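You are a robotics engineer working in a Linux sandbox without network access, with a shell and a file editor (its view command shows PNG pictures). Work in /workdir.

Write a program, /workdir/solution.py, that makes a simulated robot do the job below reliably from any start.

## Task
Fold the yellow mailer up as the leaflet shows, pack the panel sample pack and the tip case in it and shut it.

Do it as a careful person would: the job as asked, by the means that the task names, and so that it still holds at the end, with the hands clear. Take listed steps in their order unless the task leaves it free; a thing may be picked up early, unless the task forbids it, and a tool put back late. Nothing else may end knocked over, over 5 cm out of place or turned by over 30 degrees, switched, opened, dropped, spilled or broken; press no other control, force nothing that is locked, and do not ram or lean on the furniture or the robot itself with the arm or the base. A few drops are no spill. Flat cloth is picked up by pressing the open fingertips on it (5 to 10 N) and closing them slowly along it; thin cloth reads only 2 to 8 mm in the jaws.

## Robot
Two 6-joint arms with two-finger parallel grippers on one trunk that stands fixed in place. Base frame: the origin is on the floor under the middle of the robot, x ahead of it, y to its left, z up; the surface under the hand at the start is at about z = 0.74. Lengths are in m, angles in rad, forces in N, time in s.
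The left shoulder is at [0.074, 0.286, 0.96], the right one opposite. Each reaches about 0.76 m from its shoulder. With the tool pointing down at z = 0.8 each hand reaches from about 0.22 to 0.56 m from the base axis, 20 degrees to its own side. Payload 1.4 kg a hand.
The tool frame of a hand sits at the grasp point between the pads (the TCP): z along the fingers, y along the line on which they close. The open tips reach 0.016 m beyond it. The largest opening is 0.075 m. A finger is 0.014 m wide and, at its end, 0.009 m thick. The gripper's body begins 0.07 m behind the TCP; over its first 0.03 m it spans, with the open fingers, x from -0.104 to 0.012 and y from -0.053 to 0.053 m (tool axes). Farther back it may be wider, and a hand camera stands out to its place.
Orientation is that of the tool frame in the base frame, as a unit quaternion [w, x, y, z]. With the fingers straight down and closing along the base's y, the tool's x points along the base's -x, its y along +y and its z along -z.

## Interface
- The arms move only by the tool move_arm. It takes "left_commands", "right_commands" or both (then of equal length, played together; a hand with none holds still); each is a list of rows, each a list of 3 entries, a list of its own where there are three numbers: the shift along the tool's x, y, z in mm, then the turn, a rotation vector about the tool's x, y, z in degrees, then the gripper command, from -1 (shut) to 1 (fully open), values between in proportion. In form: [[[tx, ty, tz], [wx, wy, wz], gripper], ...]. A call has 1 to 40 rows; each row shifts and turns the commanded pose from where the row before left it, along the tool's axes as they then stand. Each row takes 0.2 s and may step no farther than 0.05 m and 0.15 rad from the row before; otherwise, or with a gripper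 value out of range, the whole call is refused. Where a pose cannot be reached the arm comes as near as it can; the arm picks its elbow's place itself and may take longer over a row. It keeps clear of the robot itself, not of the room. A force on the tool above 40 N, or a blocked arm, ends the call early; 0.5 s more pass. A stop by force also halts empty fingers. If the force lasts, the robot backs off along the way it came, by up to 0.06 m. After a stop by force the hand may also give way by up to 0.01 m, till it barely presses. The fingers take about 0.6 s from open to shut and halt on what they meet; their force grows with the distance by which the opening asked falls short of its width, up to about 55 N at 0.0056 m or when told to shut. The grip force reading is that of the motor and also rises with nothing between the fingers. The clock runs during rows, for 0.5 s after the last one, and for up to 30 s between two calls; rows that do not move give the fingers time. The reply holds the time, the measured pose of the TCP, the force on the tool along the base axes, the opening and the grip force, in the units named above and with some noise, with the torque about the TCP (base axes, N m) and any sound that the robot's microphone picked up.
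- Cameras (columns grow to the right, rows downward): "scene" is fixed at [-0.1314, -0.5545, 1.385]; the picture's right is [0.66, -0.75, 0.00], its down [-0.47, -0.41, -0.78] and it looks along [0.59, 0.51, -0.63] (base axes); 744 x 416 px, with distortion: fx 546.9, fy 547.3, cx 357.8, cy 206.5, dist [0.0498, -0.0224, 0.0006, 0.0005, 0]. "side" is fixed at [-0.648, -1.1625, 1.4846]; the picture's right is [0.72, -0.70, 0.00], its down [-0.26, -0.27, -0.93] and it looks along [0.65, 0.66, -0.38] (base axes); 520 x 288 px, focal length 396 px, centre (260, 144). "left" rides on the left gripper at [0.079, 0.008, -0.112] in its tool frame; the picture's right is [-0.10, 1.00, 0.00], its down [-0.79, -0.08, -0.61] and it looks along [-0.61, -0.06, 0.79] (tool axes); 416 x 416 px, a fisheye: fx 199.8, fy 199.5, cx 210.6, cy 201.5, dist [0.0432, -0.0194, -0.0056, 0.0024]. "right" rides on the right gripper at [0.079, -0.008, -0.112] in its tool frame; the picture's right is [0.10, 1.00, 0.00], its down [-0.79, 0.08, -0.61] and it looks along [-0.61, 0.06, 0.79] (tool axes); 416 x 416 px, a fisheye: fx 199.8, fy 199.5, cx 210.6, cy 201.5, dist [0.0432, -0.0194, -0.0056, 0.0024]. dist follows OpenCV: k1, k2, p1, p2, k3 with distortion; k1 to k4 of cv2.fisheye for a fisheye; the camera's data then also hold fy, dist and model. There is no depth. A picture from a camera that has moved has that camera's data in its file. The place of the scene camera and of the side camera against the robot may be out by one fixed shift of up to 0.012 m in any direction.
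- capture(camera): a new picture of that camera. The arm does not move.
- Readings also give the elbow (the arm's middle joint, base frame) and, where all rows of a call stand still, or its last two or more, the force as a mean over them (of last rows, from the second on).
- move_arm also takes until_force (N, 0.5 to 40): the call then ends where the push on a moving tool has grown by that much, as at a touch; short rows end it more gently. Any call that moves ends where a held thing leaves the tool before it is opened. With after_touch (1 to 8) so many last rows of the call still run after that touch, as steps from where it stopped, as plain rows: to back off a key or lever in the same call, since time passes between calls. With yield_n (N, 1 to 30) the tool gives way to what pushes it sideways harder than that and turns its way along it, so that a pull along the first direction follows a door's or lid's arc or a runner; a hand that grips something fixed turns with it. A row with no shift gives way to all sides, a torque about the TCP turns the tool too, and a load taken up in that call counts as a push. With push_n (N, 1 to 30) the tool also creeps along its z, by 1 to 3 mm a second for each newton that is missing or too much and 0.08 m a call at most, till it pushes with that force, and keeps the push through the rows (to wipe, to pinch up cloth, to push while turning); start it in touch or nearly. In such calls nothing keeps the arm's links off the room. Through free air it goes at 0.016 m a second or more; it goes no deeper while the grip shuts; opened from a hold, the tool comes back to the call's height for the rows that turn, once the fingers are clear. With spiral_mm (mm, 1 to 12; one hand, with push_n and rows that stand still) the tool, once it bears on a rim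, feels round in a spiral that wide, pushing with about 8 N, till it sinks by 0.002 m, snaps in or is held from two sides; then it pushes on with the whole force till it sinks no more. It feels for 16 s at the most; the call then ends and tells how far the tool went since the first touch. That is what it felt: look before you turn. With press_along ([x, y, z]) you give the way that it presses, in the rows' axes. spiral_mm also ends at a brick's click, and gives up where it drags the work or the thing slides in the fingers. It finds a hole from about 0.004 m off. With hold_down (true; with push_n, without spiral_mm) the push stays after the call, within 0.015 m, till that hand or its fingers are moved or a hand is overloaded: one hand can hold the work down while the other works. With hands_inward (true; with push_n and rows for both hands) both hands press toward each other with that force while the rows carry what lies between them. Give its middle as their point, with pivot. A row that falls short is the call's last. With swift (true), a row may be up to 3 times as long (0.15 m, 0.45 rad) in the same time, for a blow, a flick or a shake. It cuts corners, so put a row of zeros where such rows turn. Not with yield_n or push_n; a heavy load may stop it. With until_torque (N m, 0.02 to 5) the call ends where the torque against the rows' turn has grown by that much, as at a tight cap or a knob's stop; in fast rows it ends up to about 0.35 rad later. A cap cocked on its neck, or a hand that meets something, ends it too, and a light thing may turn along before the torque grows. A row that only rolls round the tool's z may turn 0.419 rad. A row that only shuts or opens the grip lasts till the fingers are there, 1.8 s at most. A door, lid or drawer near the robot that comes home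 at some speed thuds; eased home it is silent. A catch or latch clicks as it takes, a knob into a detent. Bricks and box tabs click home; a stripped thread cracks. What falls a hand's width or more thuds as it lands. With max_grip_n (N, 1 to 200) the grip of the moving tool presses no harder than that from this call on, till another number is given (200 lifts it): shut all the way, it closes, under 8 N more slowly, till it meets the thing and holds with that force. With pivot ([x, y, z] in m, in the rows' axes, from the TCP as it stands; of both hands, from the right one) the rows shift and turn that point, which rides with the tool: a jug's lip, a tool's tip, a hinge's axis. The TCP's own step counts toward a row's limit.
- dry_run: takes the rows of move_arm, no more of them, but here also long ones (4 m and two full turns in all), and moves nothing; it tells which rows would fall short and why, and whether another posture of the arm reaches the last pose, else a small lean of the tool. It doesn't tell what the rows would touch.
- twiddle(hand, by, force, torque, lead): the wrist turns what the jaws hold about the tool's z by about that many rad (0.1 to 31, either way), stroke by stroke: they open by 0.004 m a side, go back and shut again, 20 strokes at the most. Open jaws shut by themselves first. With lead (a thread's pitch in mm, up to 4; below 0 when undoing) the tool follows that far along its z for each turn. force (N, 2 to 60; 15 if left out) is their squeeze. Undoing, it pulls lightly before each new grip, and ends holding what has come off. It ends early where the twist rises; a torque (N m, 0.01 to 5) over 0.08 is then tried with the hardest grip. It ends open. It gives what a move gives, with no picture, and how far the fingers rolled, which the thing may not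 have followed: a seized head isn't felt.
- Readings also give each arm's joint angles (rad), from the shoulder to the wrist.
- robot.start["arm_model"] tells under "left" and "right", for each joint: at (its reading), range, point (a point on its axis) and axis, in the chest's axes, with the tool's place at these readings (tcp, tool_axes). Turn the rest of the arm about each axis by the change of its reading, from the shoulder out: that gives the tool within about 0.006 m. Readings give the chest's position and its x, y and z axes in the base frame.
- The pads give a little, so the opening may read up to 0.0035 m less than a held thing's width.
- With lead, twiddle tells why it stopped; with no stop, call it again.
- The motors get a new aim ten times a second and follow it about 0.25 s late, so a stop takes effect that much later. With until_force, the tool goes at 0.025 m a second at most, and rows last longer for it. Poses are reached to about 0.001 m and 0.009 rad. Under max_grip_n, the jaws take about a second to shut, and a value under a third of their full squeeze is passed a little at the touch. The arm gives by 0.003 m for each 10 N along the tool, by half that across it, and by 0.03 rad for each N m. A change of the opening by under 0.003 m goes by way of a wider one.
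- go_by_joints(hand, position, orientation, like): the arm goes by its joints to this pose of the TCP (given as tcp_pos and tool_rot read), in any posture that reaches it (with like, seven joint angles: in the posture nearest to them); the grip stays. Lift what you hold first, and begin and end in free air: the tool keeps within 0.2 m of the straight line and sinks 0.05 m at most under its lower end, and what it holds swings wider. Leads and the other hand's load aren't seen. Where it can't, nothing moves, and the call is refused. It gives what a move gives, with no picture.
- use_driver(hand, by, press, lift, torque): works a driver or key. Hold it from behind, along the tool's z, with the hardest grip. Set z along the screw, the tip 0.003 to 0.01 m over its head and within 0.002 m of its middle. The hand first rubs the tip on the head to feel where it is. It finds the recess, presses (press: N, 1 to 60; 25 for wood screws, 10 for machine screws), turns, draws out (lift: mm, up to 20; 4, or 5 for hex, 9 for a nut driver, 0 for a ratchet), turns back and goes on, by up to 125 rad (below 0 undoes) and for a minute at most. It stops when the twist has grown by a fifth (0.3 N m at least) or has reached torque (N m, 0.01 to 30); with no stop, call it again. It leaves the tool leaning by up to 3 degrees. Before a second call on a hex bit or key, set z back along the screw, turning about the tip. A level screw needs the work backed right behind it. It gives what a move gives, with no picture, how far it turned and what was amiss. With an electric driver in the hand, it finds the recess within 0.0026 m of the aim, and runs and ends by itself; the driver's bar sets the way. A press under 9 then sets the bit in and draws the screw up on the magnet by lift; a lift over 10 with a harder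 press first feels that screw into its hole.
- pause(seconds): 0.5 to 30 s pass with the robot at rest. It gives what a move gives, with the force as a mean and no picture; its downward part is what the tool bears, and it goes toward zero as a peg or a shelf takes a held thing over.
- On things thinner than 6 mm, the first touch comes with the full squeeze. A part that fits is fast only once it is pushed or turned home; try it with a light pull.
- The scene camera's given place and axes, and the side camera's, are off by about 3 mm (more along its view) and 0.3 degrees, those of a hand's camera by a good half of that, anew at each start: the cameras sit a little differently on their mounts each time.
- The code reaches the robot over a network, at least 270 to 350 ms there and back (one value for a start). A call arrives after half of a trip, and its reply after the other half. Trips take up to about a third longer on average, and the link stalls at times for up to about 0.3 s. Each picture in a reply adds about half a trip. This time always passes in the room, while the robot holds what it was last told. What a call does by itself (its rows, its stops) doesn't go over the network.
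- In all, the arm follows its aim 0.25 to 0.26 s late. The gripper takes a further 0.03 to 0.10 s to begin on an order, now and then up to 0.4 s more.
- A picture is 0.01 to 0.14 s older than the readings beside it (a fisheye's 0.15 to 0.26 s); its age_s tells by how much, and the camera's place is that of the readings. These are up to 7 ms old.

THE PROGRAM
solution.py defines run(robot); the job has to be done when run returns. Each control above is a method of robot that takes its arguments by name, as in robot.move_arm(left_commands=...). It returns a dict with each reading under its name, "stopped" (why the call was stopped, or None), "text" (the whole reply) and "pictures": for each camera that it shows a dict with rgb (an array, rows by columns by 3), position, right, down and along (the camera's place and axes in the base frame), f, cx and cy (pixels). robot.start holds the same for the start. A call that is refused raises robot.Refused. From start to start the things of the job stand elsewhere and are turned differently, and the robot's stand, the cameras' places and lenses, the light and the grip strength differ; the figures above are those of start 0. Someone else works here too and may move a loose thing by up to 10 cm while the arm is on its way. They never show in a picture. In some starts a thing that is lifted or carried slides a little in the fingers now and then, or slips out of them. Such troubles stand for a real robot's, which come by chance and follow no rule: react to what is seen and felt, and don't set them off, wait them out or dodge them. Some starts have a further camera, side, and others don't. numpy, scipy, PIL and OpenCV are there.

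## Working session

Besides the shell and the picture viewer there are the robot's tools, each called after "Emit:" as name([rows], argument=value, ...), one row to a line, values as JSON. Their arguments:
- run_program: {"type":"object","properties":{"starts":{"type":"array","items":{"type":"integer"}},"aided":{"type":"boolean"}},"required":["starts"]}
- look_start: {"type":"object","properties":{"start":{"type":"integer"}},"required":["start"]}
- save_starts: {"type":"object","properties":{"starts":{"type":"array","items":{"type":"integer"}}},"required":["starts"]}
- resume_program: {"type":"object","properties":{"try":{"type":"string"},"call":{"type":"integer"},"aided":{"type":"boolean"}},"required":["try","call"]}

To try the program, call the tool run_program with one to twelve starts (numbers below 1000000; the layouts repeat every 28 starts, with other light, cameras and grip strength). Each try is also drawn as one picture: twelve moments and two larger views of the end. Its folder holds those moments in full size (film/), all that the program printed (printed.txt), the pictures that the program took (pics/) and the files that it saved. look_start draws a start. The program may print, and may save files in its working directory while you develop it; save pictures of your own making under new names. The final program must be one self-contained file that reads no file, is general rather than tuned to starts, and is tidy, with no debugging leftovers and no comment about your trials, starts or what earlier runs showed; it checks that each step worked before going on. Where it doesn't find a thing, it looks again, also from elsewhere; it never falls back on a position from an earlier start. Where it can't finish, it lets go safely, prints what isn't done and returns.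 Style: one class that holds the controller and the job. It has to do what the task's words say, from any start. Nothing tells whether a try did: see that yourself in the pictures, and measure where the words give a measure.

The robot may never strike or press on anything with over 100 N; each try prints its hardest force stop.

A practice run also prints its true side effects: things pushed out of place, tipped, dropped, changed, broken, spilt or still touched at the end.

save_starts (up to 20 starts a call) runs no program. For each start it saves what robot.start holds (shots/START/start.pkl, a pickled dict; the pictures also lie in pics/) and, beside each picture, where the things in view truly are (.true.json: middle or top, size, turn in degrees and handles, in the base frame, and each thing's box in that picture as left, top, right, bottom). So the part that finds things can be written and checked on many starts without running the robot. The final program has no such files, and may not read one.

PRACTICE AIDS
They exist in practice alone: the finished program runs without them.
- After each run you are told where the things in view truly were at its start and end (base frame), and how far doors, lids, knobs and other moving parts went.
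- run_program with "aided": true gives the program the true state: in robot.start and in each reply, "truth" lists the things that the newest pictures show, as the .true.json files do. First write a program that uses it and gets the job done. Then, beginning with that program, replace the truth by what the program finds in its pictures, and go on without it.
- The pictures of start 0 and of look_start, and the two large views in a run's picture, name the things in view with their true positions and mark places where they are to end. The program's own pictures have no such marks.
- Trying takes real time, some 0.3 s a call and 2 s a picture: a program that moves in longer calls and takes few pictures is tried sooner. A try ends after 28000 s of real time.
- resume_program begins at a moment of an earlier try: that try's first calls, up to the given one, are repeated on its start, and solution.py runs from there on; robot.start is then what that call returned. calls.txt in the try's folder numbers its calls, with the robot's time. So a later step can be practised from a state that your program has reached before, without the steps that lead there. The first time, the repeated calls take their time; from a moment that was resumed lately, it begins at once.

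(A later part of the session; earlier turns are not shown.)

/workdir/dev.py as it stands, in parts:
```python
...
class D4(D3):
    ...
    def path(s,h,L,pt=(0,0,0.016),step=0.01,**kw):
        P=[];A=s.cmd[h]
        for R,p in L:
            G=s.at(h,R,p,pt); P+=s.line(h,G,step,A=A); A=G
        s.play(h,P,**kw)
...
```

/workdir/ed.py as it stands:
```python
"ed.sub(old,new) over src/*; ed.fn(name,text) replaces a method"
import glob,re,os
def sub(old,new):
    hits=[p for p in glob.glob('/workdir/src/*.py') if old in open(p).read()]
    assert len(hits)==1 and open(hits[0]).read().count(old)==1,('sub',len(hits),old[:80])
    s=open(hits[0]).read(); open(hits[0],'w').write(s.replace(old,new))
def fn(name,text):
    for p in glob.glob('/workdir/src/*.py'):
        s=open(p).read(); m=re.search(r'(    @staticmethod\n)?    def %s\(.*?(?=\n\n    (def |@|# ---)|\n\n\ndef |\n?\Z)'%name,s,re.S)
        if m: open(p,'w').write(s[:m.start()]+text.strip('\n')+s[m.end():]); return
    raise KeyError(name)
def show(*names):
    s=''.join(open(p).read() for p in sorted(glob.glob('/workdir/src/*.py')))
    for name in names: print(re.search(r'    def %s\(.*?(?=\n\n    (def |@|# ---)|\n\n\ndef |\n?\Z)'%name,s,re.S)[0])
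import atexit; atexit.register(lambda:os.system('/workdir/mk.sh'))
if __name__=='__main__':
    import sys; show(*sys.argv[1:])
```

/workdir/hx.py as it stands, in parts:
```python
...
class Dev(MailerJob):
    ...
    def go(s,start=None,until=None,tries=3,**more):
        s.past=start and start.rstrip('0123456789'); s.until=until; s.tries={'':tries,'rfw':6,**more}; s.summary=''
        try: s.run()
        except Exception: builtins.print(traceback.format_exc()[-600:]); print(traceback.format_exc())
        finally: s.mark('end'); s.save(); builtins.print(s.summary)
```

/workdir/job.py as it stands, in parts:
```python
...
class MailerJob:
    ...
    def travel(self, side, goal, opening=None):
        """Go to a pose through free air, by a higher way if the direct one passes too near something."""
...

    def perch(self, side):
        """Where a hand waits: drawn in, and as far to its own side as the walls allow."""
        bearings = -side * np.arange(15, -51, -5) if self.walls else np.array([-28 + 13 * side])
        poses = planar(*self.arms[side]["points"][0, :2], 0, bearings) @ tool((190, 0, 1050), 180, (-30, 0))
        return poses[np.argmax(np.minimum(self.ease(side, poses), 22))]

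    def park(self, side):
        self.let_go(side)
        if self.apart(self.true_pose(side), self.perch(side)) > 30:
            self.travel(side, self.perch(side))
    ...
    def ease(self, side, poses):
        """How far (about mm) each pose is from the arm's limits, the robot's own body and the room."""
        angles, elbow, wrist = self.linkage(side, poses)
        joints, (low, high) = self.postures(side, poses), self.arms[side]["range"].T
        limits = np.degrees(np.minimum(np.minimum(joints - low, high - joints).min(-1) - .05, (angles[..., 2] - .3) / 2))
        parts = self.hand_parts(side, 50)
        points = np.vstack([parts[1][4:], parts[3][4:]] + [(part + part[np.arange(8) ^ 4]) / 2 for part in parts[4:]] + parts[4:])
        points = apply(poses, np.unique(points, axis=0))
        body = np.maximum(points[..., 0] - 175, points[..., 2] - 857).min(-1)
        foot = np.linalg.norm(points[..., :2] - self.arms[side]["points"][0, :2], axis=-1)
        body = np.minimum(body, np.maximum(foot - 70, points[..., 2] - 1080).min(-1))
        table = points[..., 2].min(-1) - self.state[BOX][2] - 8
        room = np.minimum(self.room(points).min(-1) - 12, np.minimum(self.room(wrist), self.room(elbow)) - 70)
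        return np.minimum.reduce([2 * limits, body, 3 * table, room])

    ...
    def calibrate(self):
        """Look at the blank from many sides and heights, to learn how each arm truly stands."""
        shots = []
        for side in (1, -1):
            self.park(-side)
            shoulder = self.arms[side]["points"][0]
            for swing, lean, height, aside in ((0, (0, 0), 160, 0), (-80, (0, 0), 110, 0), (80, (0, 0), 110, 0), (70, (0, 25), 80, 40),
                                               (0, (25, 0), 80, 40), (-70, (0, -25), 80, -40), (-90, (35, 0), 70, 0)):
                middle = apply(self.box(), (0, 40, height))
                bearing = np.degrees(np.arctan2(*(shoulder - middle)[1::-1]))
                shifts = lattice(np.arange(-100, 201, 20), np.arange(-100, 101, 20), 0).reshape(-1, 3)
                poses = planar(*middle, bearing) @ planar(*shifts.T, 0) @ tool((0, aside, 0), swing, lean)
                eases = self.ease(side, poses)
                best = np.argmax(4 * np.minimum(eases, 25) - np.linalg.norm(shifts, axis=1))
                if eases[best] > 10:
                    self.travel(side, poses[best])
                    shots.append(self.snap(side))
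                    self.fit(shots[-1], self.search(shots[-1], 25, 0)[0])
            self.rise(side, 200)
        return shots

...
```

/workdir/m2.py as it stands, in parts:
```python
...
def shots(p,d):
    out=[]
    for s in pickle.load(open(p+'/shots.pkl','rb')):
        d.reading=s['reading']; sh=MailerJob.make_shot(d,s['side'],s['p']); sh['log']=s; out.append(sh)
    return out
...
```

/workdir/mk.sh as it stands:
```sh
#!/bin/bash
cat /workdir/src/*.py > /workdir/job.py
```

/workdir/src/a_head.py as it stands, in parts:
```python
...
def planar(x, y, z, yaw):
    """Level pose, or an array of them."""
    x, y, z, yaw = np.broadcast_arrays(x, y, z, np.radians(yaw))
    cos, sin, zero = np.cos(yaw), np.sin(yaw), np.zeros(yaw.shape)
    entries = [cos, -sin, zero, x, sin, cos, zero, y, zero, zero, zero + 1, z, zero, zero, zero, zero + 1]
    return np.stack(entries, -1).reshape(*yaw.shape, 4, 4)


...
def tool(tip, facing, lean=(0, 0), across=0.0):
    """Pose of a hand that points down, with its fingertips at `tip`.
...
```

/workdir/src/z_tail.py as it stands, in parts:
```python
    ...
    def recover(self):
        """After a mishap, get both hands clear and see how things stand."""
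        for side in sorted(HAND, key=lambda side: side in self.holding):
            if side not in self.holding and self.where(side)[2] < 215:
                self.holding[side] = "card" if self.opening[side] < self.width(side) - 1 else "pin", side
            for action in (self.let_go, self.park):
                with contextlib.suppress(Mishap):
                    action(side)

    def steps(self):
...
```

```bash
cd /workdir && python3 - <<'E'
from ed import *
fn('perch','''
    def perch(self, side):
        """Where a hand waits: drawn in, and as far to its own side as the walls allow once they are known."""
        if not self.walls and side < 0:
            return self.arms[side]["hand"]
        bearings = -side * np.arange(15, -51, -5) if self.walls else np.array([-15])
        poses = planar(*self.arms[side]["points"][0, :2], 0, bearings) @ tool((190, 0, 1050), 180, (-30, 0))
        return poses[np.argmax(np.minimum(self.ease(side, poses), 22))]
''')
sub('''        table = points[..., 2].min(-1)''','''        body = np.minimum(body, np.linalg.norm(np.linspace(elbow, wrist, 7)[..., :2], axis=-1).min(0) - 130)
        table = points[..., 2].min(-1)''')
sub('''                    self.travel(side, poses[best])
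                    shots.append''','''                    with contextlib.suppress(Mishap):
                        self.travel(side, poses[best])
                    shots.append''')
E
cat > solution.py <<'E'
import sys; sys.path.insert(0,'/workdir')
from hx import *
def run(robot):
  d=Dev(robot); d.oracle=1; d.go(until='fm')
E
```

```text
(no output)
```

Emit:
run_program(starts=[4,8,10,11,14,15,16,17,18,20,21,22], aided=true)

```text
start 4: the program ran to its end; ended at 128 s after 51 calls; force stops 0; side effects: none; picture: runs/084_start4/film.png
truly, at the start (base frame, m): yellow mailer middle [0.41, -0.002, 0.744], turned -107.0 degrees; panel sample pack middle [0.35, 0.218, 0.749], turned 174.0 degrees; yellow mailer inside top [0.414, -0.003, 0.746], turned -107.0 degrees; tip case middle [0.49, 0.281, 0.748], turned -126.0 degrees; yellow mailer left front ear middle [0.362, 0.125, 0.746], turned to -0.0 degrees (shut 90.0, open 0.0); yellow mailer left inner wall middle [0.463, 0.173, 0.747], turned to -0.0 degrees (shut 90.0, open 0.0); yellow mailer right front ear middle [0.3, -0.083, 0.742], turned to 0.9 degrees (shut 90.0, open 0.0); yellow mailer left wall top middle [0.453, 0.142, 0.747], turned to -0.0 degrees (shut 90.0, open 0.0); yellow mailer left outer wall middle [0.444, 0.111, 0.747], turned to -0.5 degrees (shut 90.0, open 0.0); yellow mailer front wall middle [0.33, 0.022, 0.744], turned to -0.0 degrees (shut 90.0, open 0.0); yellow mailer right outer wall middle [0.376, -0.115, 0.742], turned to 1.0 degrees (shut 90.0, open 0.0); yellow mailer right wall top middle [0.366, -0.147, 0.742], turned to 0.2 degrees (shut 90.0, open 0.0); yellow mailer right inner wall middle [0.357, -0.178, 0.742], turned to 0.1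 degrees (shut 90.0, open 0.0); yellow mailer right back ear middle [0.457, -0.13, 0.742], turned to 0.6 degrees (shut 90.0, open 0.0); yellow mailer left back ear middle [0.52, 0.078, 0.747], turned to -0.0 degrees (shut 90.0, open 0.0); yellow mailer back wall middle [0.49, -0.026, 0.744], turned to -0.4 degrees (shut 90.0, open 0.0)
truly, at the end (base frame, m): yellow mailer middle [0.41, -0.002, 0.744], turned -107.0 degrees; panel sample pack middle [0.35, 0.218, 0.749], turned 174.0 degrees; yellow mailer inside top [0.414, -0.003, 0.746], turned -107.0 degrees; tip case middle [0.49, 0.281, 0.748], turned -126.0 degrees; feed gear middle [0.28, -0.38, 0.744], turned -90.0 degrees; brake disc middle [0.295, -0.315, 0.744], turned -90.0 degrees; feed gear middle [0.28, -0.44, 0.744], turned -90.0 degrees; pressure washer middle [0.375, -0.36, 0.744], turned -90.0 degrees; feed roller middle [0.28, -0.5, 0.745], turned -90.0 degrees; brake nut middle [0.395, -0.28, 0.747], turned -90.0 degrees; feed roller middle [0.28, -0.56, 0.745], turned -90.0 degrees; yellow mailer left front ear middle [0.362, 0.125, 0.746], turned to -0.0 degrees (shut 90.0, open 0.0); yellow mailer right inner wall middle [0.357, -0.178, 0.742], turned to 0.1 degrees (shut 90.0, open 0.0); wire spool middle [0.475, -0.35, 0.757], turned -90.0 degrees; yellow mailer right wall top middle [0.366, -0.147, 0.742], turned to 0.2 degrees (shut 90.0, open 0.0); yellow mailer left inner wall middle [0.463, 0.173, 0.747], turned to -0.0 degrees (shut 90.0, open 0.0)
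truly, parts that move: yellow mailer left front ear turns from 90 (shut) to 0 (open) degrees: -0 at the start, -0 to -0 on the way, -0 at the end; yellow mailer left inner wall turns from 90 (shut) to 0 (open) degrees: -0 at the start, -0 to -0 on the way, -0 at the end; yellow mailer right front ear turns from 90 (shut) to 0 (open) degrees: 0.9 at the start, 0.9 to 0.9 on the way, 0.9 at the end; yellow mailer left wall top turns from 90 (shut) to 0 (open) degrees: -0 at the start, -0 to -0 on the way, -0 at the end; yellow mailer left outer wall turns from 90 (shut) to 0 (open) degrees: -0.5 at the start, -0.5 to -0.5 on the way, -0.5 at the end; yellow mailer front wall turns from 90 (shut) to 0 (open) degrees: -0 at the start, -0 to -0 on the way, -0 at the end; yellow mailer right outer wall turns from 90 (shut) to 0 (open) degrees: 1 at the start, 1 to 1 on the way, 1 at the end; yellow mailer right wall top turns from 90 (shut) to 0 (open) degrees: 0.2 at the start, 0.2 to 0.2 on the way, 0.2 at the end
Not done: finding the mailer, clearing the table, raising the front wall, folding the back
 fm:1

start 8: the program ran to its end; ended at 121 s after 49 calls; force stops 0; side effects: none; picture: runs/084_start8/film.png
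truly, at the start (base frame, m): yellow mailer middle [0.339, -0.149, 0.741], turned -176.0 degrees; panel sample pack middle [0.571, -0.202, 0.749], turned 76.0 degrees; yellow mailer inside top [0.339, -0.153, 0.743], turned -176.0 degrees; tip case middle [0.466, 0.027, 0.748], turned 135.0 degrees; yellow mailer front wall middle [0.333, -0.066, 0.741], turned to 0.0 degrees (shut 90.0, open 0.0); yellow mailer right front ear middle [0.224, -0.075, 0.741], turned to -0.0 degrees (shut 90.0, open 0.0); yellow mailer back wall middle [0.345, -0.232, 0.741], turned to -0.0 degrees (shut 90.0, open 0.0); yellow mailer right back ear middle [0.237, -0.239, 0.741], turned to 0.0 degrees (shut 90.0, open 0.0); yellow mailer lid middle [0.351, -0.314, 0.741], turned to -0.0 degrees (shut 90.0, open 0.0); yellow mailer right lid wing middle [0.253, -0.321, 0.741], turned to 0.0 degrees (shut 90.0, open 0.0); yellow mailer right outer wall middle [0.221, -0.157, 0.741], turned to -0.0 degrees (shut 90.0, open 0.0); yellow mailer left back ear middle [0.453, -0.222, 0.741], turned to 0.0 degrees (shut 90.0, open 0.0); yellow mailer left lid wing middle [0.45, -0.307, 0.741], turned to 0.0 degrees (shut 90.0, open 0.0); yellow mailer left front ear middle [0.441, -0.059, 0.741], turned to -0.0 degrees (shut 90.0, open 0.0); yellow mailer right wall top middle [0.188, -0.16, 0.741], turned to 0.0 degrees (shut 90.0, open 0.0); yellow mailer tuck flap middle [0.357, -0.392, 0.741], turned to -0.0 degrees (shut 90.0, open 0.0)
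truly, at the end (base frame, m): yellow mailer middle [0.339, -0.149, 0.741], turned -176.0 degrees; panel sample pack middle [0.571, -0.202, 0.749], turned 76.0 degrees; yellow mailer inside top [0.339, -0.153, 0.743], turned -176.0 degrees; tip case middle [0.466, 0.027, 0.748], turned 135.0 degrees; yellow mailer right lid wing middle [0.253, -0.321, 0.741], turned to 0.0 degrees (shut 90.0, open 0.0); yellow mailer right back ear middle [0.237, -0.239, 0.741], turned to 0.0 degrees (shut 90.0, open 0.0); yellow mailer lid middle [0.351, -0.314, 0.741], turned to -0.0 degrees (shut 90.0, open 0.0); yellow mailer tuck flap middle [0.357, -0.392, 0.741], turned to -0.0 degrees (shut 90.0, open 0.0); yellow mailer back wall middle [0.345, -0.232, 0.741], turned to -0.0 degrees (shut 90.0, open 0.0); driver card middle [0.12, -0.495, 0.76], turned -130.0 degrees; yellow mailer right outer wall middle [0.221, -0.157, 0.741], turned to -0.0 degrees (shut 90.0, open 0.0); yellow mailer right wall top middle [0.188, -0.16, 0.741], turned to 0.0 degrees (shut 90.0, open 0.0); yellow mailer right inner wall middle [0.156, -0.162, 0.741], turned to 0.0 degrees (shut 90.0, open 0.0); brake nut middle [0.046, -0.442, 0.747], turned -135.0 degrees; yellow mailer left lid wing middle [0.45, -0.307, 0.741], turned to 0.0 degrees (shut 90.0, open 0.0); yellow mailer left back ear middle [0.453, -0.222, 0.741], turned to 0.0 degrees (shut 90.0, open 0.0)
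truly, parts that move: yellow mailer front wall turns from 90 (shut) to 0 (open) degrees: 0 at the start, 0 to 0 on the way, 0 at the end; yellow mailer right front ear turns from 90 (shut) to 0 (open) degrees: -0 at the start, -0 to -0 on the way, -0 at the end; yellow mailer back wall turns from 90 (shut) to 0 (open) degrees: -0 at the start, -0 to -0 on the way, -0 at the end; yellow mailer right back ear turns from 90 (shut) to 0 (open) degrees: 0 at the start, 0 to 0 on the way, 0 at the end; yellow mailer lid turns from 90 (shut) to 0 (open) degrees: -0 at the start, -0 to -0 on the way, -0 at the end; yellow mailer right lid wing turns from 90 (shut) to 0 (open) degrees: 0 at the start, 0 to 0 on the way, 0 at the end; yellow mailer right outer wall turns from 90 (shut) to 0 (open) degrees: -0 at the start, -0 to -0 on the way, -0 at the end; yellow mailer left back ear turns from 90 (shut) to 0 (open) degrees: 0 at the start, 0 to 0 on the way, 0 at the end
Not done: finding the mailer, clearing the table, raising the front wall, folding the back
 fm:1

start 10: the program ran to its end; ended at 118 s after 49 calls; force stops 0; side effects: none; picture: runs/084_start10/film.png
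truly, at the start (base frame, m): yellow mailer middle [0.263, -0.205, 0.741], turned -154.0 degrees; panel sample pack middle [0.421, 0.041, 0.749], turned 19.0 degrees; yellow mailer inside top [0.265, -0.208, 0.743], turned -154.0 degrees; tip case middle [0.571, -0.113, 0.748], turned 89.0 degrees; yellow mailer left front ear middle [0.325, -0.083, 0.741], turned to -0.0 degrees (shut 90.0, open 0.0); yellow mailer lid middle [0.336, -0.353, 0.741], turned to -0.0 degrees (shut 90.0, open 0.0); yellow mailer front wall middle [0.227, -0.13, 0.741], turned to 0.0 degrees (shut 90.0, open 0.0); yellow mailer back wall middle [0.3, -0.28, 0.741], turned to -0.0 degrees (shut 90.0, open 0.0); yellow mailer tuck flap middle [0.371, -0.424, 0.741], turned to -0.0 degrees (shut 90.0, open 0.0); yellow mailer right lid wing middle [0.248, -0.397, 0.741], turned to 0.0 degrees (shut 90.0, open 0.0); yellow mailer left lid wing middle [0.425, -0.31, 0.741], turned to 0.0 degrees (shut 90.0, open 0.0); yellow mailer right back ear middle [0.202, -0.326, 0.741], turned to 0.0 degrees (shut 90.0, open 0.0); yellow mailer left outer wall middle [0.369, -0.153, 0.741], turned to -0.0 degrees (shut 90.0, open 0.0); yellow mailer left back ear middle [0.397, -0.231, 0.741], turned to 0.0 degrees (shut 90.0, open 0.0); yellow mailer left wall top middle [0.399, -0.138, 0.741], turned to 0.0 degrees (shut 90.0, open 0.0); yellow mailer left inner wall middle [0.428, -0.124, 0.741], turned to 0.0 degrees (shut 90.0, open 0.0)
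truly, at the end (base frame, m): yellow mailer middle [0.263, -0.205, 0.741], turned -154.0 degrees; panel sample pack middle [0.421, 0.041, 0.749], turned 19.0 degrees; yellow mailer inside top [0.265, -0.208, 0.743], turned -154.0 degrees; tip case middle [0.571, -0.113, 0.748], turned 89.0 degrees; yellow mailer right back ear middle [0.202, -0.326, 0.741], turned to 0.0 degrees (shut 90.0, open 0.0); yellow mailer right lid wing middle [0.248, -0.397, 0.741], turned to 0.0 degrees (shut 90.0, open 0.0); yellow mailer back wall middle [0.3, -0.28, 0.741], turned to -0.0 degrees (shut 90.0, open 0.0); yellow mailer lid middle [0.336, -0.353, 0.741], turned to -0.0 degrees (shut 90.0, open 0.0); yellow mailer right outer wall middle [0.157, -0.257, 0.741], turned to -0.0 degrees (shut 90.0, open 0.0); yellow mailer tuck flap middle [0.371, -0.424, 0.741], turned to -0.0 degrees (shut 90.0, open 0.0); driver card middle [0.156, -0.53, 0.76], turned -130.0 degrees; yellow mailer left lid wing middle [0.425, -0.31, 0.741], turned to 0.0 degrees (shut 90.0, open 0.0); yellow mailer left back ear middle [0.397, -0.231, 0.741], turned to 0.0 degrees (shut 90.0, open 0.0); yellow mailer right front ear middle [0.13, -0.179, 0.741], turned to -0.0 degrees (shut 90.0, open 0.0); yellow mailer front wall middle [0.227, -0.13, 0.741], turned to 0.0 degrees (shut 90.0, open 0.0); yellow mailer left outer wall middle [0.369, -0.153, 0.741], turned to -0.0 degrees (shut 90.0, open 0.0)
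truly, parts that move: yellow mailer left front ear turns from 90 (shut) to 0 (open) degrees: -0 at the start, -0 to -0 on the way, -0 at the end; yellow mailer lid turns from 90 (shut) to 0 (open) degrees: -0 at the start, -0 to -0 on the way, -0 at the end; yellow mailer front wall turns from 90 (shut) to 0 (open) degrees: 0 at the start, 0 to 0 on the way, 0 at the end; yellow mailer back wall turns from 90 (shut) to 0 (open) degrees: -0 at the start, -0 to -0 on the way, -0 at the end; yellow mailer tuck flap turns from 90 (shut) to 0 (open) degrees: -0 at the start, -0 to -0 on the way, -0 at the end; yellow mailer right lid wing turns from 90 (shut) to 0 (open) degrees: 0 at the start, 0 to 0 on the way, 0 at the end; yellow mailer left lid wing turns from 90 (shut) to 0 (open) degrees: 0 at the start, 0 to 0 on the way, 0 at the end; yellow mailer right back ear turns from 90 (shut) to 0 (open) degrees: 0 at the start, 0 to 0 on the way, 0 at the end
Not done: finding the mailer, clearing the table, raising the front wall, folding the back
 fm:1

start 11: the program ran to its end; ended at 129 s after 51 calls; force stops 0; side effects: none; picture: runs/084_start11/film.png
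truly, at the start (base frame, m): yellow mailer middle [0.376, -0.081, 0.741], turned -175.0 degrees; panel sample pack middle [0.507, 0.083, 0.749], turned -157.0 degrees; yellow mailer inside top [0.376, -0.085, 0.743], turned -175.0 degrees; tip case middle [0.684, -0.05, 0.748], turned -174.0 degrees; yellow mailer right back ear middle [0.274, -0.171, 0.741], turned to 0.0 degrees (shut 90.0, open 0.0); yellow mailer right front ear middle [0.261, -0.008, 0.741], turned to -0.0 degrees (shut 90.0, open 0.0); yellow mailer right outer wall middle [0.258, -0.09, 0.741], turned to -0.0 degrees (shut 90.0, open 0.0); yellow mailer back wall middle [0.382, -0.164, 0.741], turned to -0.0 degrees (shut 90.0, open 0.0); yellow mailer right wall top middle [0.225, -0.093, 0.741], turned to 0.0 degrees (shut 90.0, open 0.0); yellow mailer right lid wing middle [0.29, -0.254, 0.741], turned to 0.0 degrees (shut 90.0, open 0.0); yellow mailer right inner wall middle [0.193, -0.095, 0.741], turned to 0.0 degrees (shut 90.0, open 0.0); yellow mailer front wall middle [0.369, 0.002, 0.741], turned to 0.0 degrees (shut 90.0, open 0.0); yellow mailer lid middle [0.389, -0.246, 0.741], turned to -0.0 degrees (shut 90.0, open 0.0); yellow mailer tuck flap middle [0.395, -0.324, 0.741], turned to -0.0 degrees (shut 90.0, open 0.0); yellow mailer left back ear middle [0.49, -0.154, 0.741], turned to 0.0 degrees (shut 90.0, open 0.0); yellow mailer left lid wing middle [0.487, -0.239, 0.741], turned to 0.0 degrees (shut 90.0, open 0.0)
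truly, at the end (base frame, m): yellow mailer middle [0.376, -0.081, 0.741], turned -175.0 degrees; panel sample pack middle [0.507, 0.083, 0.749], turned -157.0 degrees; yellow mailer inside top [0.376, -0.085, 0.743], turned -175.0 degrees; tip case middle [0.684, -0.05, 0.748], turned -174.0 degrees; brake nut middle [0.152, -0.407, 0.747], turned -135.0 degrees; driver card middle [0.226, -0.46, 0.76], turned -130.0 degrees; yellow mailer right lid wing middle [0.29, -0.254, 0.741], turned to 0.0 degrees (shut 90.0, open 0.0); wire spool middle [0.159, -0.513, 0.757], turned -135.0 degrees; yellow mailer tuck flap middle [0.395, -0.324, 0.741], turned to -0.0 degrees (shut 90.0, open 0.0); pressure washer middle [0.081, -0.449, 0.744], turned -135.0 degrees; yellow mailer right back ear middle [0.274, -0.171, 0.741], turned to 0.0 degrees (shut 90.0, open 0.0); yellow mailer lid middle [0.389, -0.246, 0.741], turned to -0.0 degrees (shut 90.0, open 0.0); yellow mailer back wall middle [0.382, -0.164, 0.741], turned to -0.0 degrees (shut 90.0, open 0.0); yellow mailer right inner wall middle [0.193, -0.095, 0.741], turned to 0.0 degrees (shut 90.0, open 0.0); yellow mailer right wall top middle [0.225, -0.093, 0.741], turned to 0.0 degrees (shut 90.0, open 0.0); yellow mailer right outer wall middle [0.258, -0.09, 0.741], turned to -0.0 degrees (shut 90.0, open 0.0)
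truly, parts that move: yellow mailer right back ear turns from 90 (shut) to 0 (open) degrees: 0 at the start, 0 to 0 on the way, 0 at the end; yellow mailer right front ear turns from 90 (shut) to 0 (open) degrees: -0 at the start, -0 to -0 on the way, -0 at the end; yellow mailer right outer wall turns from 90 (shut) to 0 (open) degrees: -0 at the start, -0 to -0 on the way, -0 at the end; yellow mailer back wall turns from 90 (shut) to 0 (open) degrees: -0 at the start, -0 to -0 on the way, -0 at the end; yellow mailer right wall top turns from 90 (shut) to 0 (open) degrees: 0 at the start, 0 to 0 on the way, 0 at the end; yellow mailer right lid wing turns from 90 (shut) to 0 (open) degrees: 0 at the start, 0 to 0 on the way, 0 at the end; yellow mailer right inner wall turns from 90 (shut) to 0 (open) degrees: 0 at the start, 0 to 0 on the way, 0 at the end; yellow mailer front wall turns from 90 (shut) to 0 (open) degrees: 0 at the start, 0 to 0 on the way, 0 at the end
Not done: finding the mailer, clearing the table, raising the front wall, folding the back
 fm:1

start 14: the program ran to its end; ended at 132 s after 49 calls; force stops 0; side effects: none; picture: runs/084_start14/film.png
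truly, at the start (base frame, m): yellow mailer middle [0.309, -0.195, 0.741], turned -138.0 degrees; panel sample pack middle [0.531, -0.033, 0.749], turned -98.0 degrees; yellow mailer inside top [0.311, -0.198, 0.743], turned -138.0 degrees; tip case middle [0.659, -0.073, 0.748], turned 156.0 degrees; yellow mailer left front ear middle [0.334, -0.061, 0.741], turned to -0.0 degrees (shut 90.0, open 0.0); yellow mailer front wall middle [0.253, -0.133, 0.741], turned to 0.0 degrees (shut 90.0, open 0.0); yellow mailer left outer wall middle [0.396, -0.116, 0.741], turned to -0.0 degrees (shut 90.0, open 0.0); yellow mailer left wall top middle [0.421, -0.094, 0.741], turned to 0.0 degrees (shut 90.0, open 0.0); yellow mailer left inner wall middle [0.445, -0.072, 0.741], turned to 0.0 degrees (shut 90.0, open 0.0); yellow mailer back wall middle [0.365, -0.257, 0.741], turned to -0.0 degrees (shut 90.0, open 0.0); yellow mailer right back ear middle [0.283, -0.329, 0.741], turned to 0.0 degrees (shut 90.0, open 0.0); yellow mailer right outer wall middle [0.221, -0.274, 0.741], turned to -0.0 degrees (shut 90.0, open 0.0); yellow mailer right wall top middle [0.197, -0.296, 0.741], turned to 0.0 degrees (shut 90.0, open 0.0); yellow mailer lid middle [0.42, -0.318, 0.741], turned to -0.0 degrees (shut 90.0, open 0.0); yellow mailer right lid wing middle [0.347, -0.384, 0.741], turned to 0.0 degrees (shut 90.0, open 0.0); yellow mailer right front ear middle [0.173, -0.207, 0.741], turned to -0.0 degrees (shut 90.0, open 0.0)
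truly, at the end (base frame, m): yellow mailer middle [0.309, -0.195, 0.741], turned -138.0 degrees; panel sample pack middle [0.531, -0.033, 0.749], turned -98.0 degrees; yellow mailer inside top [0.311, -0.198, 0.743], turned -138.0 degrees; tip case middle [0.659, -0.073, 0.748], turned 156.0 degrees; yellow mailer right back ear middle [0.283, -0.329, 0.741], turned to 0.0 degrees (shut 90.0, open 0.0); driver card middle [0.226, -0.46, 0.76], turned -130.0 degrees; yellow mailer right wall top middle [0.197, -0.296, 0.741], turned to 0.0 degrees (shut 90.0, open 0.0); yellow mailer right inner wall middle [0.173, -0.318, 0.741], turned to 0.0 degrees (shut 90.0, open 0.0); yellow mailer right outer wall middle [0.221, -0.274, 0.741], turned to -0.0 degrees (shut 90.0, open 0.0); brake nut middle [0.152, -0.407, 0.747], turned -135.0 degrees; yellow mailer right lid wing middle [0.347, -0.384, 0.741], turned to 0.0 degrees (shut 90.0, open 0.0); yellow mailer back wall middle [0.365, -0.257, 0.741], turned to -0.0 degrees (shut 90.0, open 0.0); wire spool middle [0.159, -0.513, 0.757], turned -135.0 degrees; yellow mailer right front ear middle [0.173, -0.207, 0.741], turned to -0.0 degrees (shut 90.0, open 0.0); yellow mailer lid middle [0.42, -0.318, 0.741], turned to -0.0 degrees (shut 90.0, open 0.0); pressure washer middle [0.081, -0.449, 0.744], turned -135.0 degrees
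truly, parts that move: yellow mailer left front ear turns from 90 (shut) to 0 (open) degrees: -0 at the start, -0 to -0 on the way, -0 at the end; yellow mailer front wall turns from 90 (shut) to 0 (open) degrees: 0 at the start, 0 to 0 on the way, 0 at the end; yellow mailer left outer wall turns from 90 (shut) to 0 (open) degrees: -0 at the start, -0 to -0 on the way, -0 at the end; yellow mailer left wall top turns from 90 (shut) to 0 (open) degrees: 0 at the start, 0 to 0 on the way, 0 at the end; yellow mailer left inner wall turns from 90 (shut) to 0 (open) degrees: 0 at the start, 0 to 0 on the way, 0 at the end; yellow mailer back wall turns from 90 (shut) to 0 (open) degrees: -0 at the start, -0 to -0 on the way, -0 at the end; yellow mailer right back ear turns from 90 (shut) to 0 (open) degrees: 0 at the start, 0 to 0 on the way, 0 at the end; yellow mailer right outer wall turns from 90 (shut) to 0 (open) degrees: -0 at the start, -0 to -0 on the way, -0 at the end
Not done: finding the mailer, clearing the table, raising the front wall, folding the back
 fm:1

start 15: the program ran to its end; ended at 110 s after 43 calls; force stops 0; side effects: none; picture: runs/084_start15/film.png
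truly, at the start (base frame, m): yellow mailer middle [0.276, -0.243, 0.743], turned 175.0 degrees; panel sample pack middle [0.375, 0.059, 0.749], turned -88.0 degrees; yellow mailer inside top [0.276, -0.247, 0.745], turned 175.0 degrees; tip case middle [0.583, -0.118, 0.748], turned -136.0 degrees; yellow mailer front wall middle [0.284, -0.16, 0.742], turned to 1.3 degrees (shut 90.0, open 0.0); yellow mailer back wall middle [0.268, -0.326, 0.744], turned to -1.1 degrees (shut 90.0, open 0.0); yellow mailer right front ear middle [0.176, -0.151, 0.742], turned to 0.4 degrees (shut 90.0, open 0.0); yellow mailer left back ear middle [0.377, -0.335, 0.745], turned to -0.0 degrees (shut 90.0, open 0.0); yellow mailer left outer wall middle [0.394, -0.254, 0.743], turned to -0.3 degrees (shut 90.0, open 0.0); yellow mailer left front ear middle [0.392, -0.172, 0.742], turned to -0.0 degrees (shut 90.0, open 0.0); yellow mailer right back ear middle [0.16, -0.315, 0.744], turned to -0.0 degrees (shut 90.0, open 0.0); yellow mailer right outer wall middle [0.159, -0.232, 0.743], turned to 0.2 degrees (shut 90.0, open 0.0); yellow mailer lid middle [0.261, -0.408, 0.745], turned to -0.0 degrees (shut 90.0, open 0.0); yellow mailer left wall top middle [0.427, -0.258, 0.743], turned to 0.4 degrees (shut 90.0, open 0.0); leaflet middle [0.448, -0.468, 0.873], turned -133.0 degrees; yellow mailer left lid wing middle [0.359, -0.418, 0.745], turned to 0.3 degrees (shut 90.0, open 0.0)
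truly, at the end (base frame, m): yellow mailer middle [0.367, -0.266, 0.744], turned 178.0 degrees; panel sample pack middle [0.375, 0.059, 0.749], turned -88.0 degrees; yellow mailer inside top [0.367, -0.27, 0.746], turned 178.0 degrees; tip case middle [0.583, -0.118, 0.748], turned -136.0 degrees; yellow mailer right back ear middle [0.255, -0.344, 0.742], turned to 1.0 degrees (shut 90.0, open 0.0); yellow mailer right outer wall middle [0.249, -0.261, 0.742], turned to 1.6 degrees (shut 90.0, open 0.0); yellow mailer right wall top middle [0.216, -0.26, 0.742], turned to 0.1 degrees (shut 90.0, open 0.0); yellow mailer right lid wing middle [0.262, -0.428, 0.742], turned to 0.3 degrees (shut 90.0, open 0.0); yellow mailer right inner wall middle [0.184, -0.259, 0.742], turned to 0.1 degrees (shut 90.0, open 0.0); yellow mailer back wall middle [0.364, -0.35, 0.744], turned to -1.2 degrees (shut 90.0, open 0.0); yellow mailer lid middle [0.361, -0.431, 0.745], turned to 1.6 degrees (shut 90.0, open 0.0); yellow mailer right front ear middle [0.262, -0.18, 0.742], turned to 1.6 degrees (shut 90.0, open 0.0); driver card middle [0.12, -0.495, 0.76], turned -130.0 degrees; yellow mailer tuck flap middle [0.358, -0.509, 0.746], turned to 0.2 degrees (shut 90.0, open 0.0); brake nut middle [0.046, -0.442, 0.747], turned -135.0 degrees; yellow mailer front wall middle [0.371, -0.183, 0.744], turned to 0.4 degrees (shut 90.0, open 0.0)
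truly, parts that move: yellow mailer front wall turns from 90 (shut) to 0 (open) degrees: 1.3 at the start, 1.3 to 1.3 on the way, 1.3 at the end; yellow mailer back wall turns from 90 (shut) to 0 (open) degrees: -1.1 at the start, -1.1 to -1.1 on the way, -1.1 at the end; yellow mailer right front ear turns from 90 (shut) to 0 (open) degrees: 0.4 at the start, 0.4 to 0.4 on the way, 0.4 at the end; yellow mailer left back ear turns from 90 (shut) to 0 (open) degrees: -0 at the start, -0 to -0 on the way, -0 at the end; yellow mailer left outer wall turns from 90 (shut) to 0 (open) degrees: -0.3 at the start, -0.3 to -0.3 on the way, -0.3 at the end; yellow mailer left front ear turns from 90 (shut) to 0 (open) degrees: -0 at the start, -0 to -0 on the way, -0 at the end; yellow mailer right back ear turns from 90 (shut) to 0 (open) degrees: -0 at the start, -0 to -0 on the way, -0 at the end; yellow mailer right outer wall turns from 90 (shut) to 0 (open) degrees: 0.2 at the start, 0.2 to 0.2 on the way, 0.2 at the end
Not done: finding the mailer, clearing the table, raising the front wall, folding the back
 fm:1

start 16: the program ran to its end; ended at 125 s after 51 calls; force stops 0; side effects: none; picture: runs/084_start16/film.png
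truly, at the start (base frame, m): yellow mailer middle [0.308, -0.127, 0.741], turned -136.0 degrees; panel sample pack middle [0.489, 0.072, 0.749], turned -80.0 degrees; yellow mailer inside top [0.311, -0.13, 0.743], turned -136.0 degrees; tip case middle [0.524, -0.039, 0.748], turned -121.0 degrees; yellow mailer left front ear middle [0.33, 0.007, 0.741], turned to -0.0 degrees (shut 90.0, open 0.0); yellow mailer front wall middle [0.251, -0.067, 0.741], turned to 0.0 degrees (shut 90.0, open 0.0); yellow mailer right back ear middle [0.287, -0.262, 0.741], turned to 0.0 degrees (shut 90.0, open 0.0); yellow mailer back wall middle [0.366, -0.187, 0.741], turned to -0.0 degrees (shut 90.0, open 0.0); yellow mailer right lid wing middle [0.352, -0.315, 0.741], turned to 0.0 degrees (shut 90.0, open 0.0); yellow mailer right outer wall middle [0.223, -0.209, 0.741], turned to -0.0 degrees (shut 90.0, open 0.0); yellow mailer left outer wall middle [0.393, -0.045, 0.741], turned to -0.0 degrees (shut 90.0, open 0.0); yellow mailer lid middle [0.423, -0.247, 0.741], turned to -0.0 degrees (shut 90.0, open 0.0); yellow mailer right wall top middle [0.199, -0.231, 0.741], turned to 0.0 degrees (shut 90.0, open 0.0); yellow mailer left wall top middle [0.417, -0.023, 0.741], turned to 0.0 degrees (shut 90.0, open 0.0); yellow mailer left inner wall middle [0.44, 0.0, 0.741], turned to 0.0 degrees (shut 90.0, open 0.0); yellow mailer right inner wall middle [0.176, -0.254, 0.741], turned to 0.0 degrees (shut 90.0, open 0.0)
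truly, at the end (base frame, m): yellow mailer middle [0.308, -0.127, 0.741], turned -136.0 degrees; panel sample pack middle [0.489, 0.072, 0.749], turned -80.0 degrees; yellow mailer inside top [0.311, -0.13, 0.743], turned -136.0 degrees; tip case middle [0.524, -0.039, 0.748], turned -121.0 degrees; yellow mailer right back ear middle [0.287, -0.262, 0.741], turned to 0.0 degrees (shut 90.0, open 0.0); driver card middle [0.156, -0.46, 0.76], turned -130.0 degrees; yellow mailer right inner wall middle [0.176, -0.254, 0.741], turned to 0.0 degrees (shut 90.0, open 0.0); yellow mailer right wall top middle [0.199, -0.231, 0.741], turned to 0.0 degrees (shut 90.0, open 0.0); yellow mailer right lid wing middle [0.352, -0.315, 0.741], turned to 0.0 degrees (shut 90.0, open 0.0); yellow mailer right outer wall middle [0.223, -0.209, 0.741], turned to -0.0 degrees (shut 90.0, open 0.0); brake nut middle [0.081, -0.407, 0.747], turned -135.0 degrees; wire spool middle [0.088, -0.513, 0.757], turned -135.0 degrees; leaflet middle [0.488, -0.499, 0.873], turned -129.0 degrees; yellow mailer back wall middle [0.366, -0.187, 0.741], turned to -0.0 degrees (shut 90.0, open 0.0); yellow mailer right front ear middle [0.173, -0.143, 0.741], turned to -0.0 degrees (shut 90.0, open 0.0); yellow mailer lid middle [0.423, -0.247, 0.741], turned to -0.0 degrees (shut 90.0, open 0.0)
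truly, parts that move: yellow mailer left front ear turns from 90 (shut) to 0 (open) degrees: -0 at the start, -0 to -0 on the way, -0 at the end; yellow mailer front wall turns from 90 (shut) to 0 (open) degrees: 0 at the start, 0 to 0 on the way, 0 at the end; yellow mailer right back ear turns from 90 (shut) to 0 (open) degrees: 0 at the start, 0 to 0 on the way, 0 at the end; yellow mailer back wall turns from 90 (shut) to 0 (open) degrees: -0 at the start, -0 to -0 on the way, -0 at the end; yellow mailer right lid wing turns from 90 (shut) to 0 (open) degrees: 0 at the start, 0 to 0 on the way, 0 at the end; yellow mailer right outer wall turns from 90 (shut) to 0 (open) degrees: -0 at the start, -0 to -0 on the way, -0 at the end; yellow mailer left outer wall turns from 90 (shut) to 0 (open) degrees: -0 at the start, -0 to -0 on the way, -0 at the end; yellow mailer lid turns from 90 (shut) to 0 (open) degrees: -0 at the start, -0 to -0 on the way, -0 at the end
Not done: finding the mailer, clearing the table, raising the front wall, folding the back
 fm:1

start 17: the program ran to its end; ended at 109 s after 41 calls; force stops 0; side effects: none; picture: runs/084_start17/film.png
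truly, at the start (base frame, m): yellow mailer middle [0.313, -0.295, 0.741], turned -126.0 degrees; panel sample pack middle [0.494, 0.061, 0.749], turned 113.0 degrees; yellow mailer inside top [0.316, -0.297, 0.743], turned -126.0 degrees; tip case middle [0.649, -0.11, 0.748], turned 110.0 degrees; yellow mailer left front ear middle [0.31, -0.159, 0.741], turned to -0.0 degrees (shut 90.0, open 0.0); yellow mailer right outer wall middle [0.243, -0.39, 0.741], turned to -0.0 degrees (shut 90.0, open 0.0); yellow mailer front wall middle [0.245, -0.246, 0.741], turned to 0.0 degrees (shut 90.0, open 0.0); yellow mailer back wall middle [0.38, -0.344, 0.741], turned to -0.0 degrees (shut 90.0, open 0.0); yellow mailer right front ear middle [0.182, -0.335, 0.741], turned to -0.0 degrees (shut 90.0, open 0.0); yellow mailer left inner wall middle [0.42, -0.146, 0.741], turned to 0.0 degrees (shut 90.0, open 0.0); yellow mailer right wall top middle [0.224, -0.417, 0.741], turned to 0.0 degrees (shut 90.0, open 0.0); yellow mailer right back ear middle [0.315, -0.431, 0.741], turned to 0.0 degrees (shut 90.0, open 0.0); yellow mailer left wall top middle [0.401, -0.173, 0.741], turned to 0.0 degrees (shut 90.0, open 0.0); yellow mailer left outer wall middle [0.382, -0.199, 0.741], turned to -0.0 degrees (shut 90.0, open 0.0); yellow mailer right inner wall middle [0.205, -0.443, 0.741], turned to 0.0 degrees (shut 90.0, open 0.0); yellow mailer left back ear middle [0.443, -0.255, 0.741], turned to 0.0 degrees (shut 90.0, open 0.0)
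truly, at the end (base frame, m): yellow mailer middle [0.313, -0.295, 0.741], turned -126.0 degrees; panel sample pack middle [0.494, 0.061, 0.749], turned 113.0 degrees; yellow mailer inside top [0.316, -0.297, 0.743], turned -126.0 degrees; tip case middle [0.649, -0.11, 0.748], turned 110.0 degrees; yellow mailer right outer wall middle [0.243, -0.39, 0.741], turned to -0.0 degrees (shut 90.0, open 0.0); yellow mailer right front ear middle [0.182, -0.335, 0.741], turned to -0.0 degrees (shut 90.0, open 0.0); yellow mailer right wall top middle [0.224, -0.417, 0.741], turned to 0.0 degrees (shut 90.0, open 0.0); yellow mailer front wall middle [0.245, -0.246, 0.741], turned to 0.0 degrees (shut 90.0, open 0.0); yellow mailer right inner wall middle [0.205, -0.443, 0.741], turned to 0.0 degrees (shut 90.0, open 0.0); yellow mailer right back ear middle [0.315, -0.431, 0.741], turned to 0.0 degrees (shut 90.0, open 0.0); yellow mailer back wall middle [0.38, -0.344, 0.741], turned to -0.0 degrees (shut 90.0, open 0.0); brake nut middle [0.152, -0.477, 0.747], turned -135.0 degrees; driver card middle [0.226, -0.53, 0.76], turned -130.0 degrees; yellow mailer right lid wing middle [0.389, -0.472, 0.741], turned to 0.0 degrees (shut 90.0, open 0.0); yellow mailer left front ear middle [0.31, -0.159, 0.741], turned to -0.0 degrees (shut 90.0, open 0.0); yellow mailer left outer wall middle [0.382, -0.199, 0.741], turned to -0.0 degrees (shut 90.0, open 0.0)
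truly, parts that move: yellow mailer left front ear turns from 90 (shut) to 0 (open) degrees: -0 at the start, -0 to -0 on the way, -0 at the end; yellow mailer right outer wall turns from 90 (shut) to 0 (open) degrees: -0 at the start, -0 to -0 on the way, -0 at the end; yellow mailer front wall turns from 90 (shut) to 0 (open) degrees: 0 at the start, 0 to 0 on the way, 0 at the end; yellow mailer back wall turns from 90 (shut) to 0 (open) degrees: -0 at the start, -0 to -0 on the way, -0 at the end; yellow mailer right front ear turns from 90 (shut) to 0 (open) degrees: -0 at the start, -0 to -0 on the way, -0 at the end; yellow mailer left inner wall turns from 90 (shut) to 0 (open) degrees: 0 at the start, 0 to 0 on the way, 0 at the end; yellow mailer right wall top turns from 90 (shut) to 0 (open) degrees: 0 at the start, 0 to 0 on the way, 0 at the end; yellow mailer right back ear turns from 90 (shut) to 0 (open) degrees: 0 at the start, 0 to 0 on the way, 0 at the end
Not done: finding the mailer, clearing the table, raising the front wall, folding the back
 fm:1

start 18: the program ran to its end; ended at 125 s after 49 calls; force stops 0; side effects: none; picture: runs/084_start18/film.png
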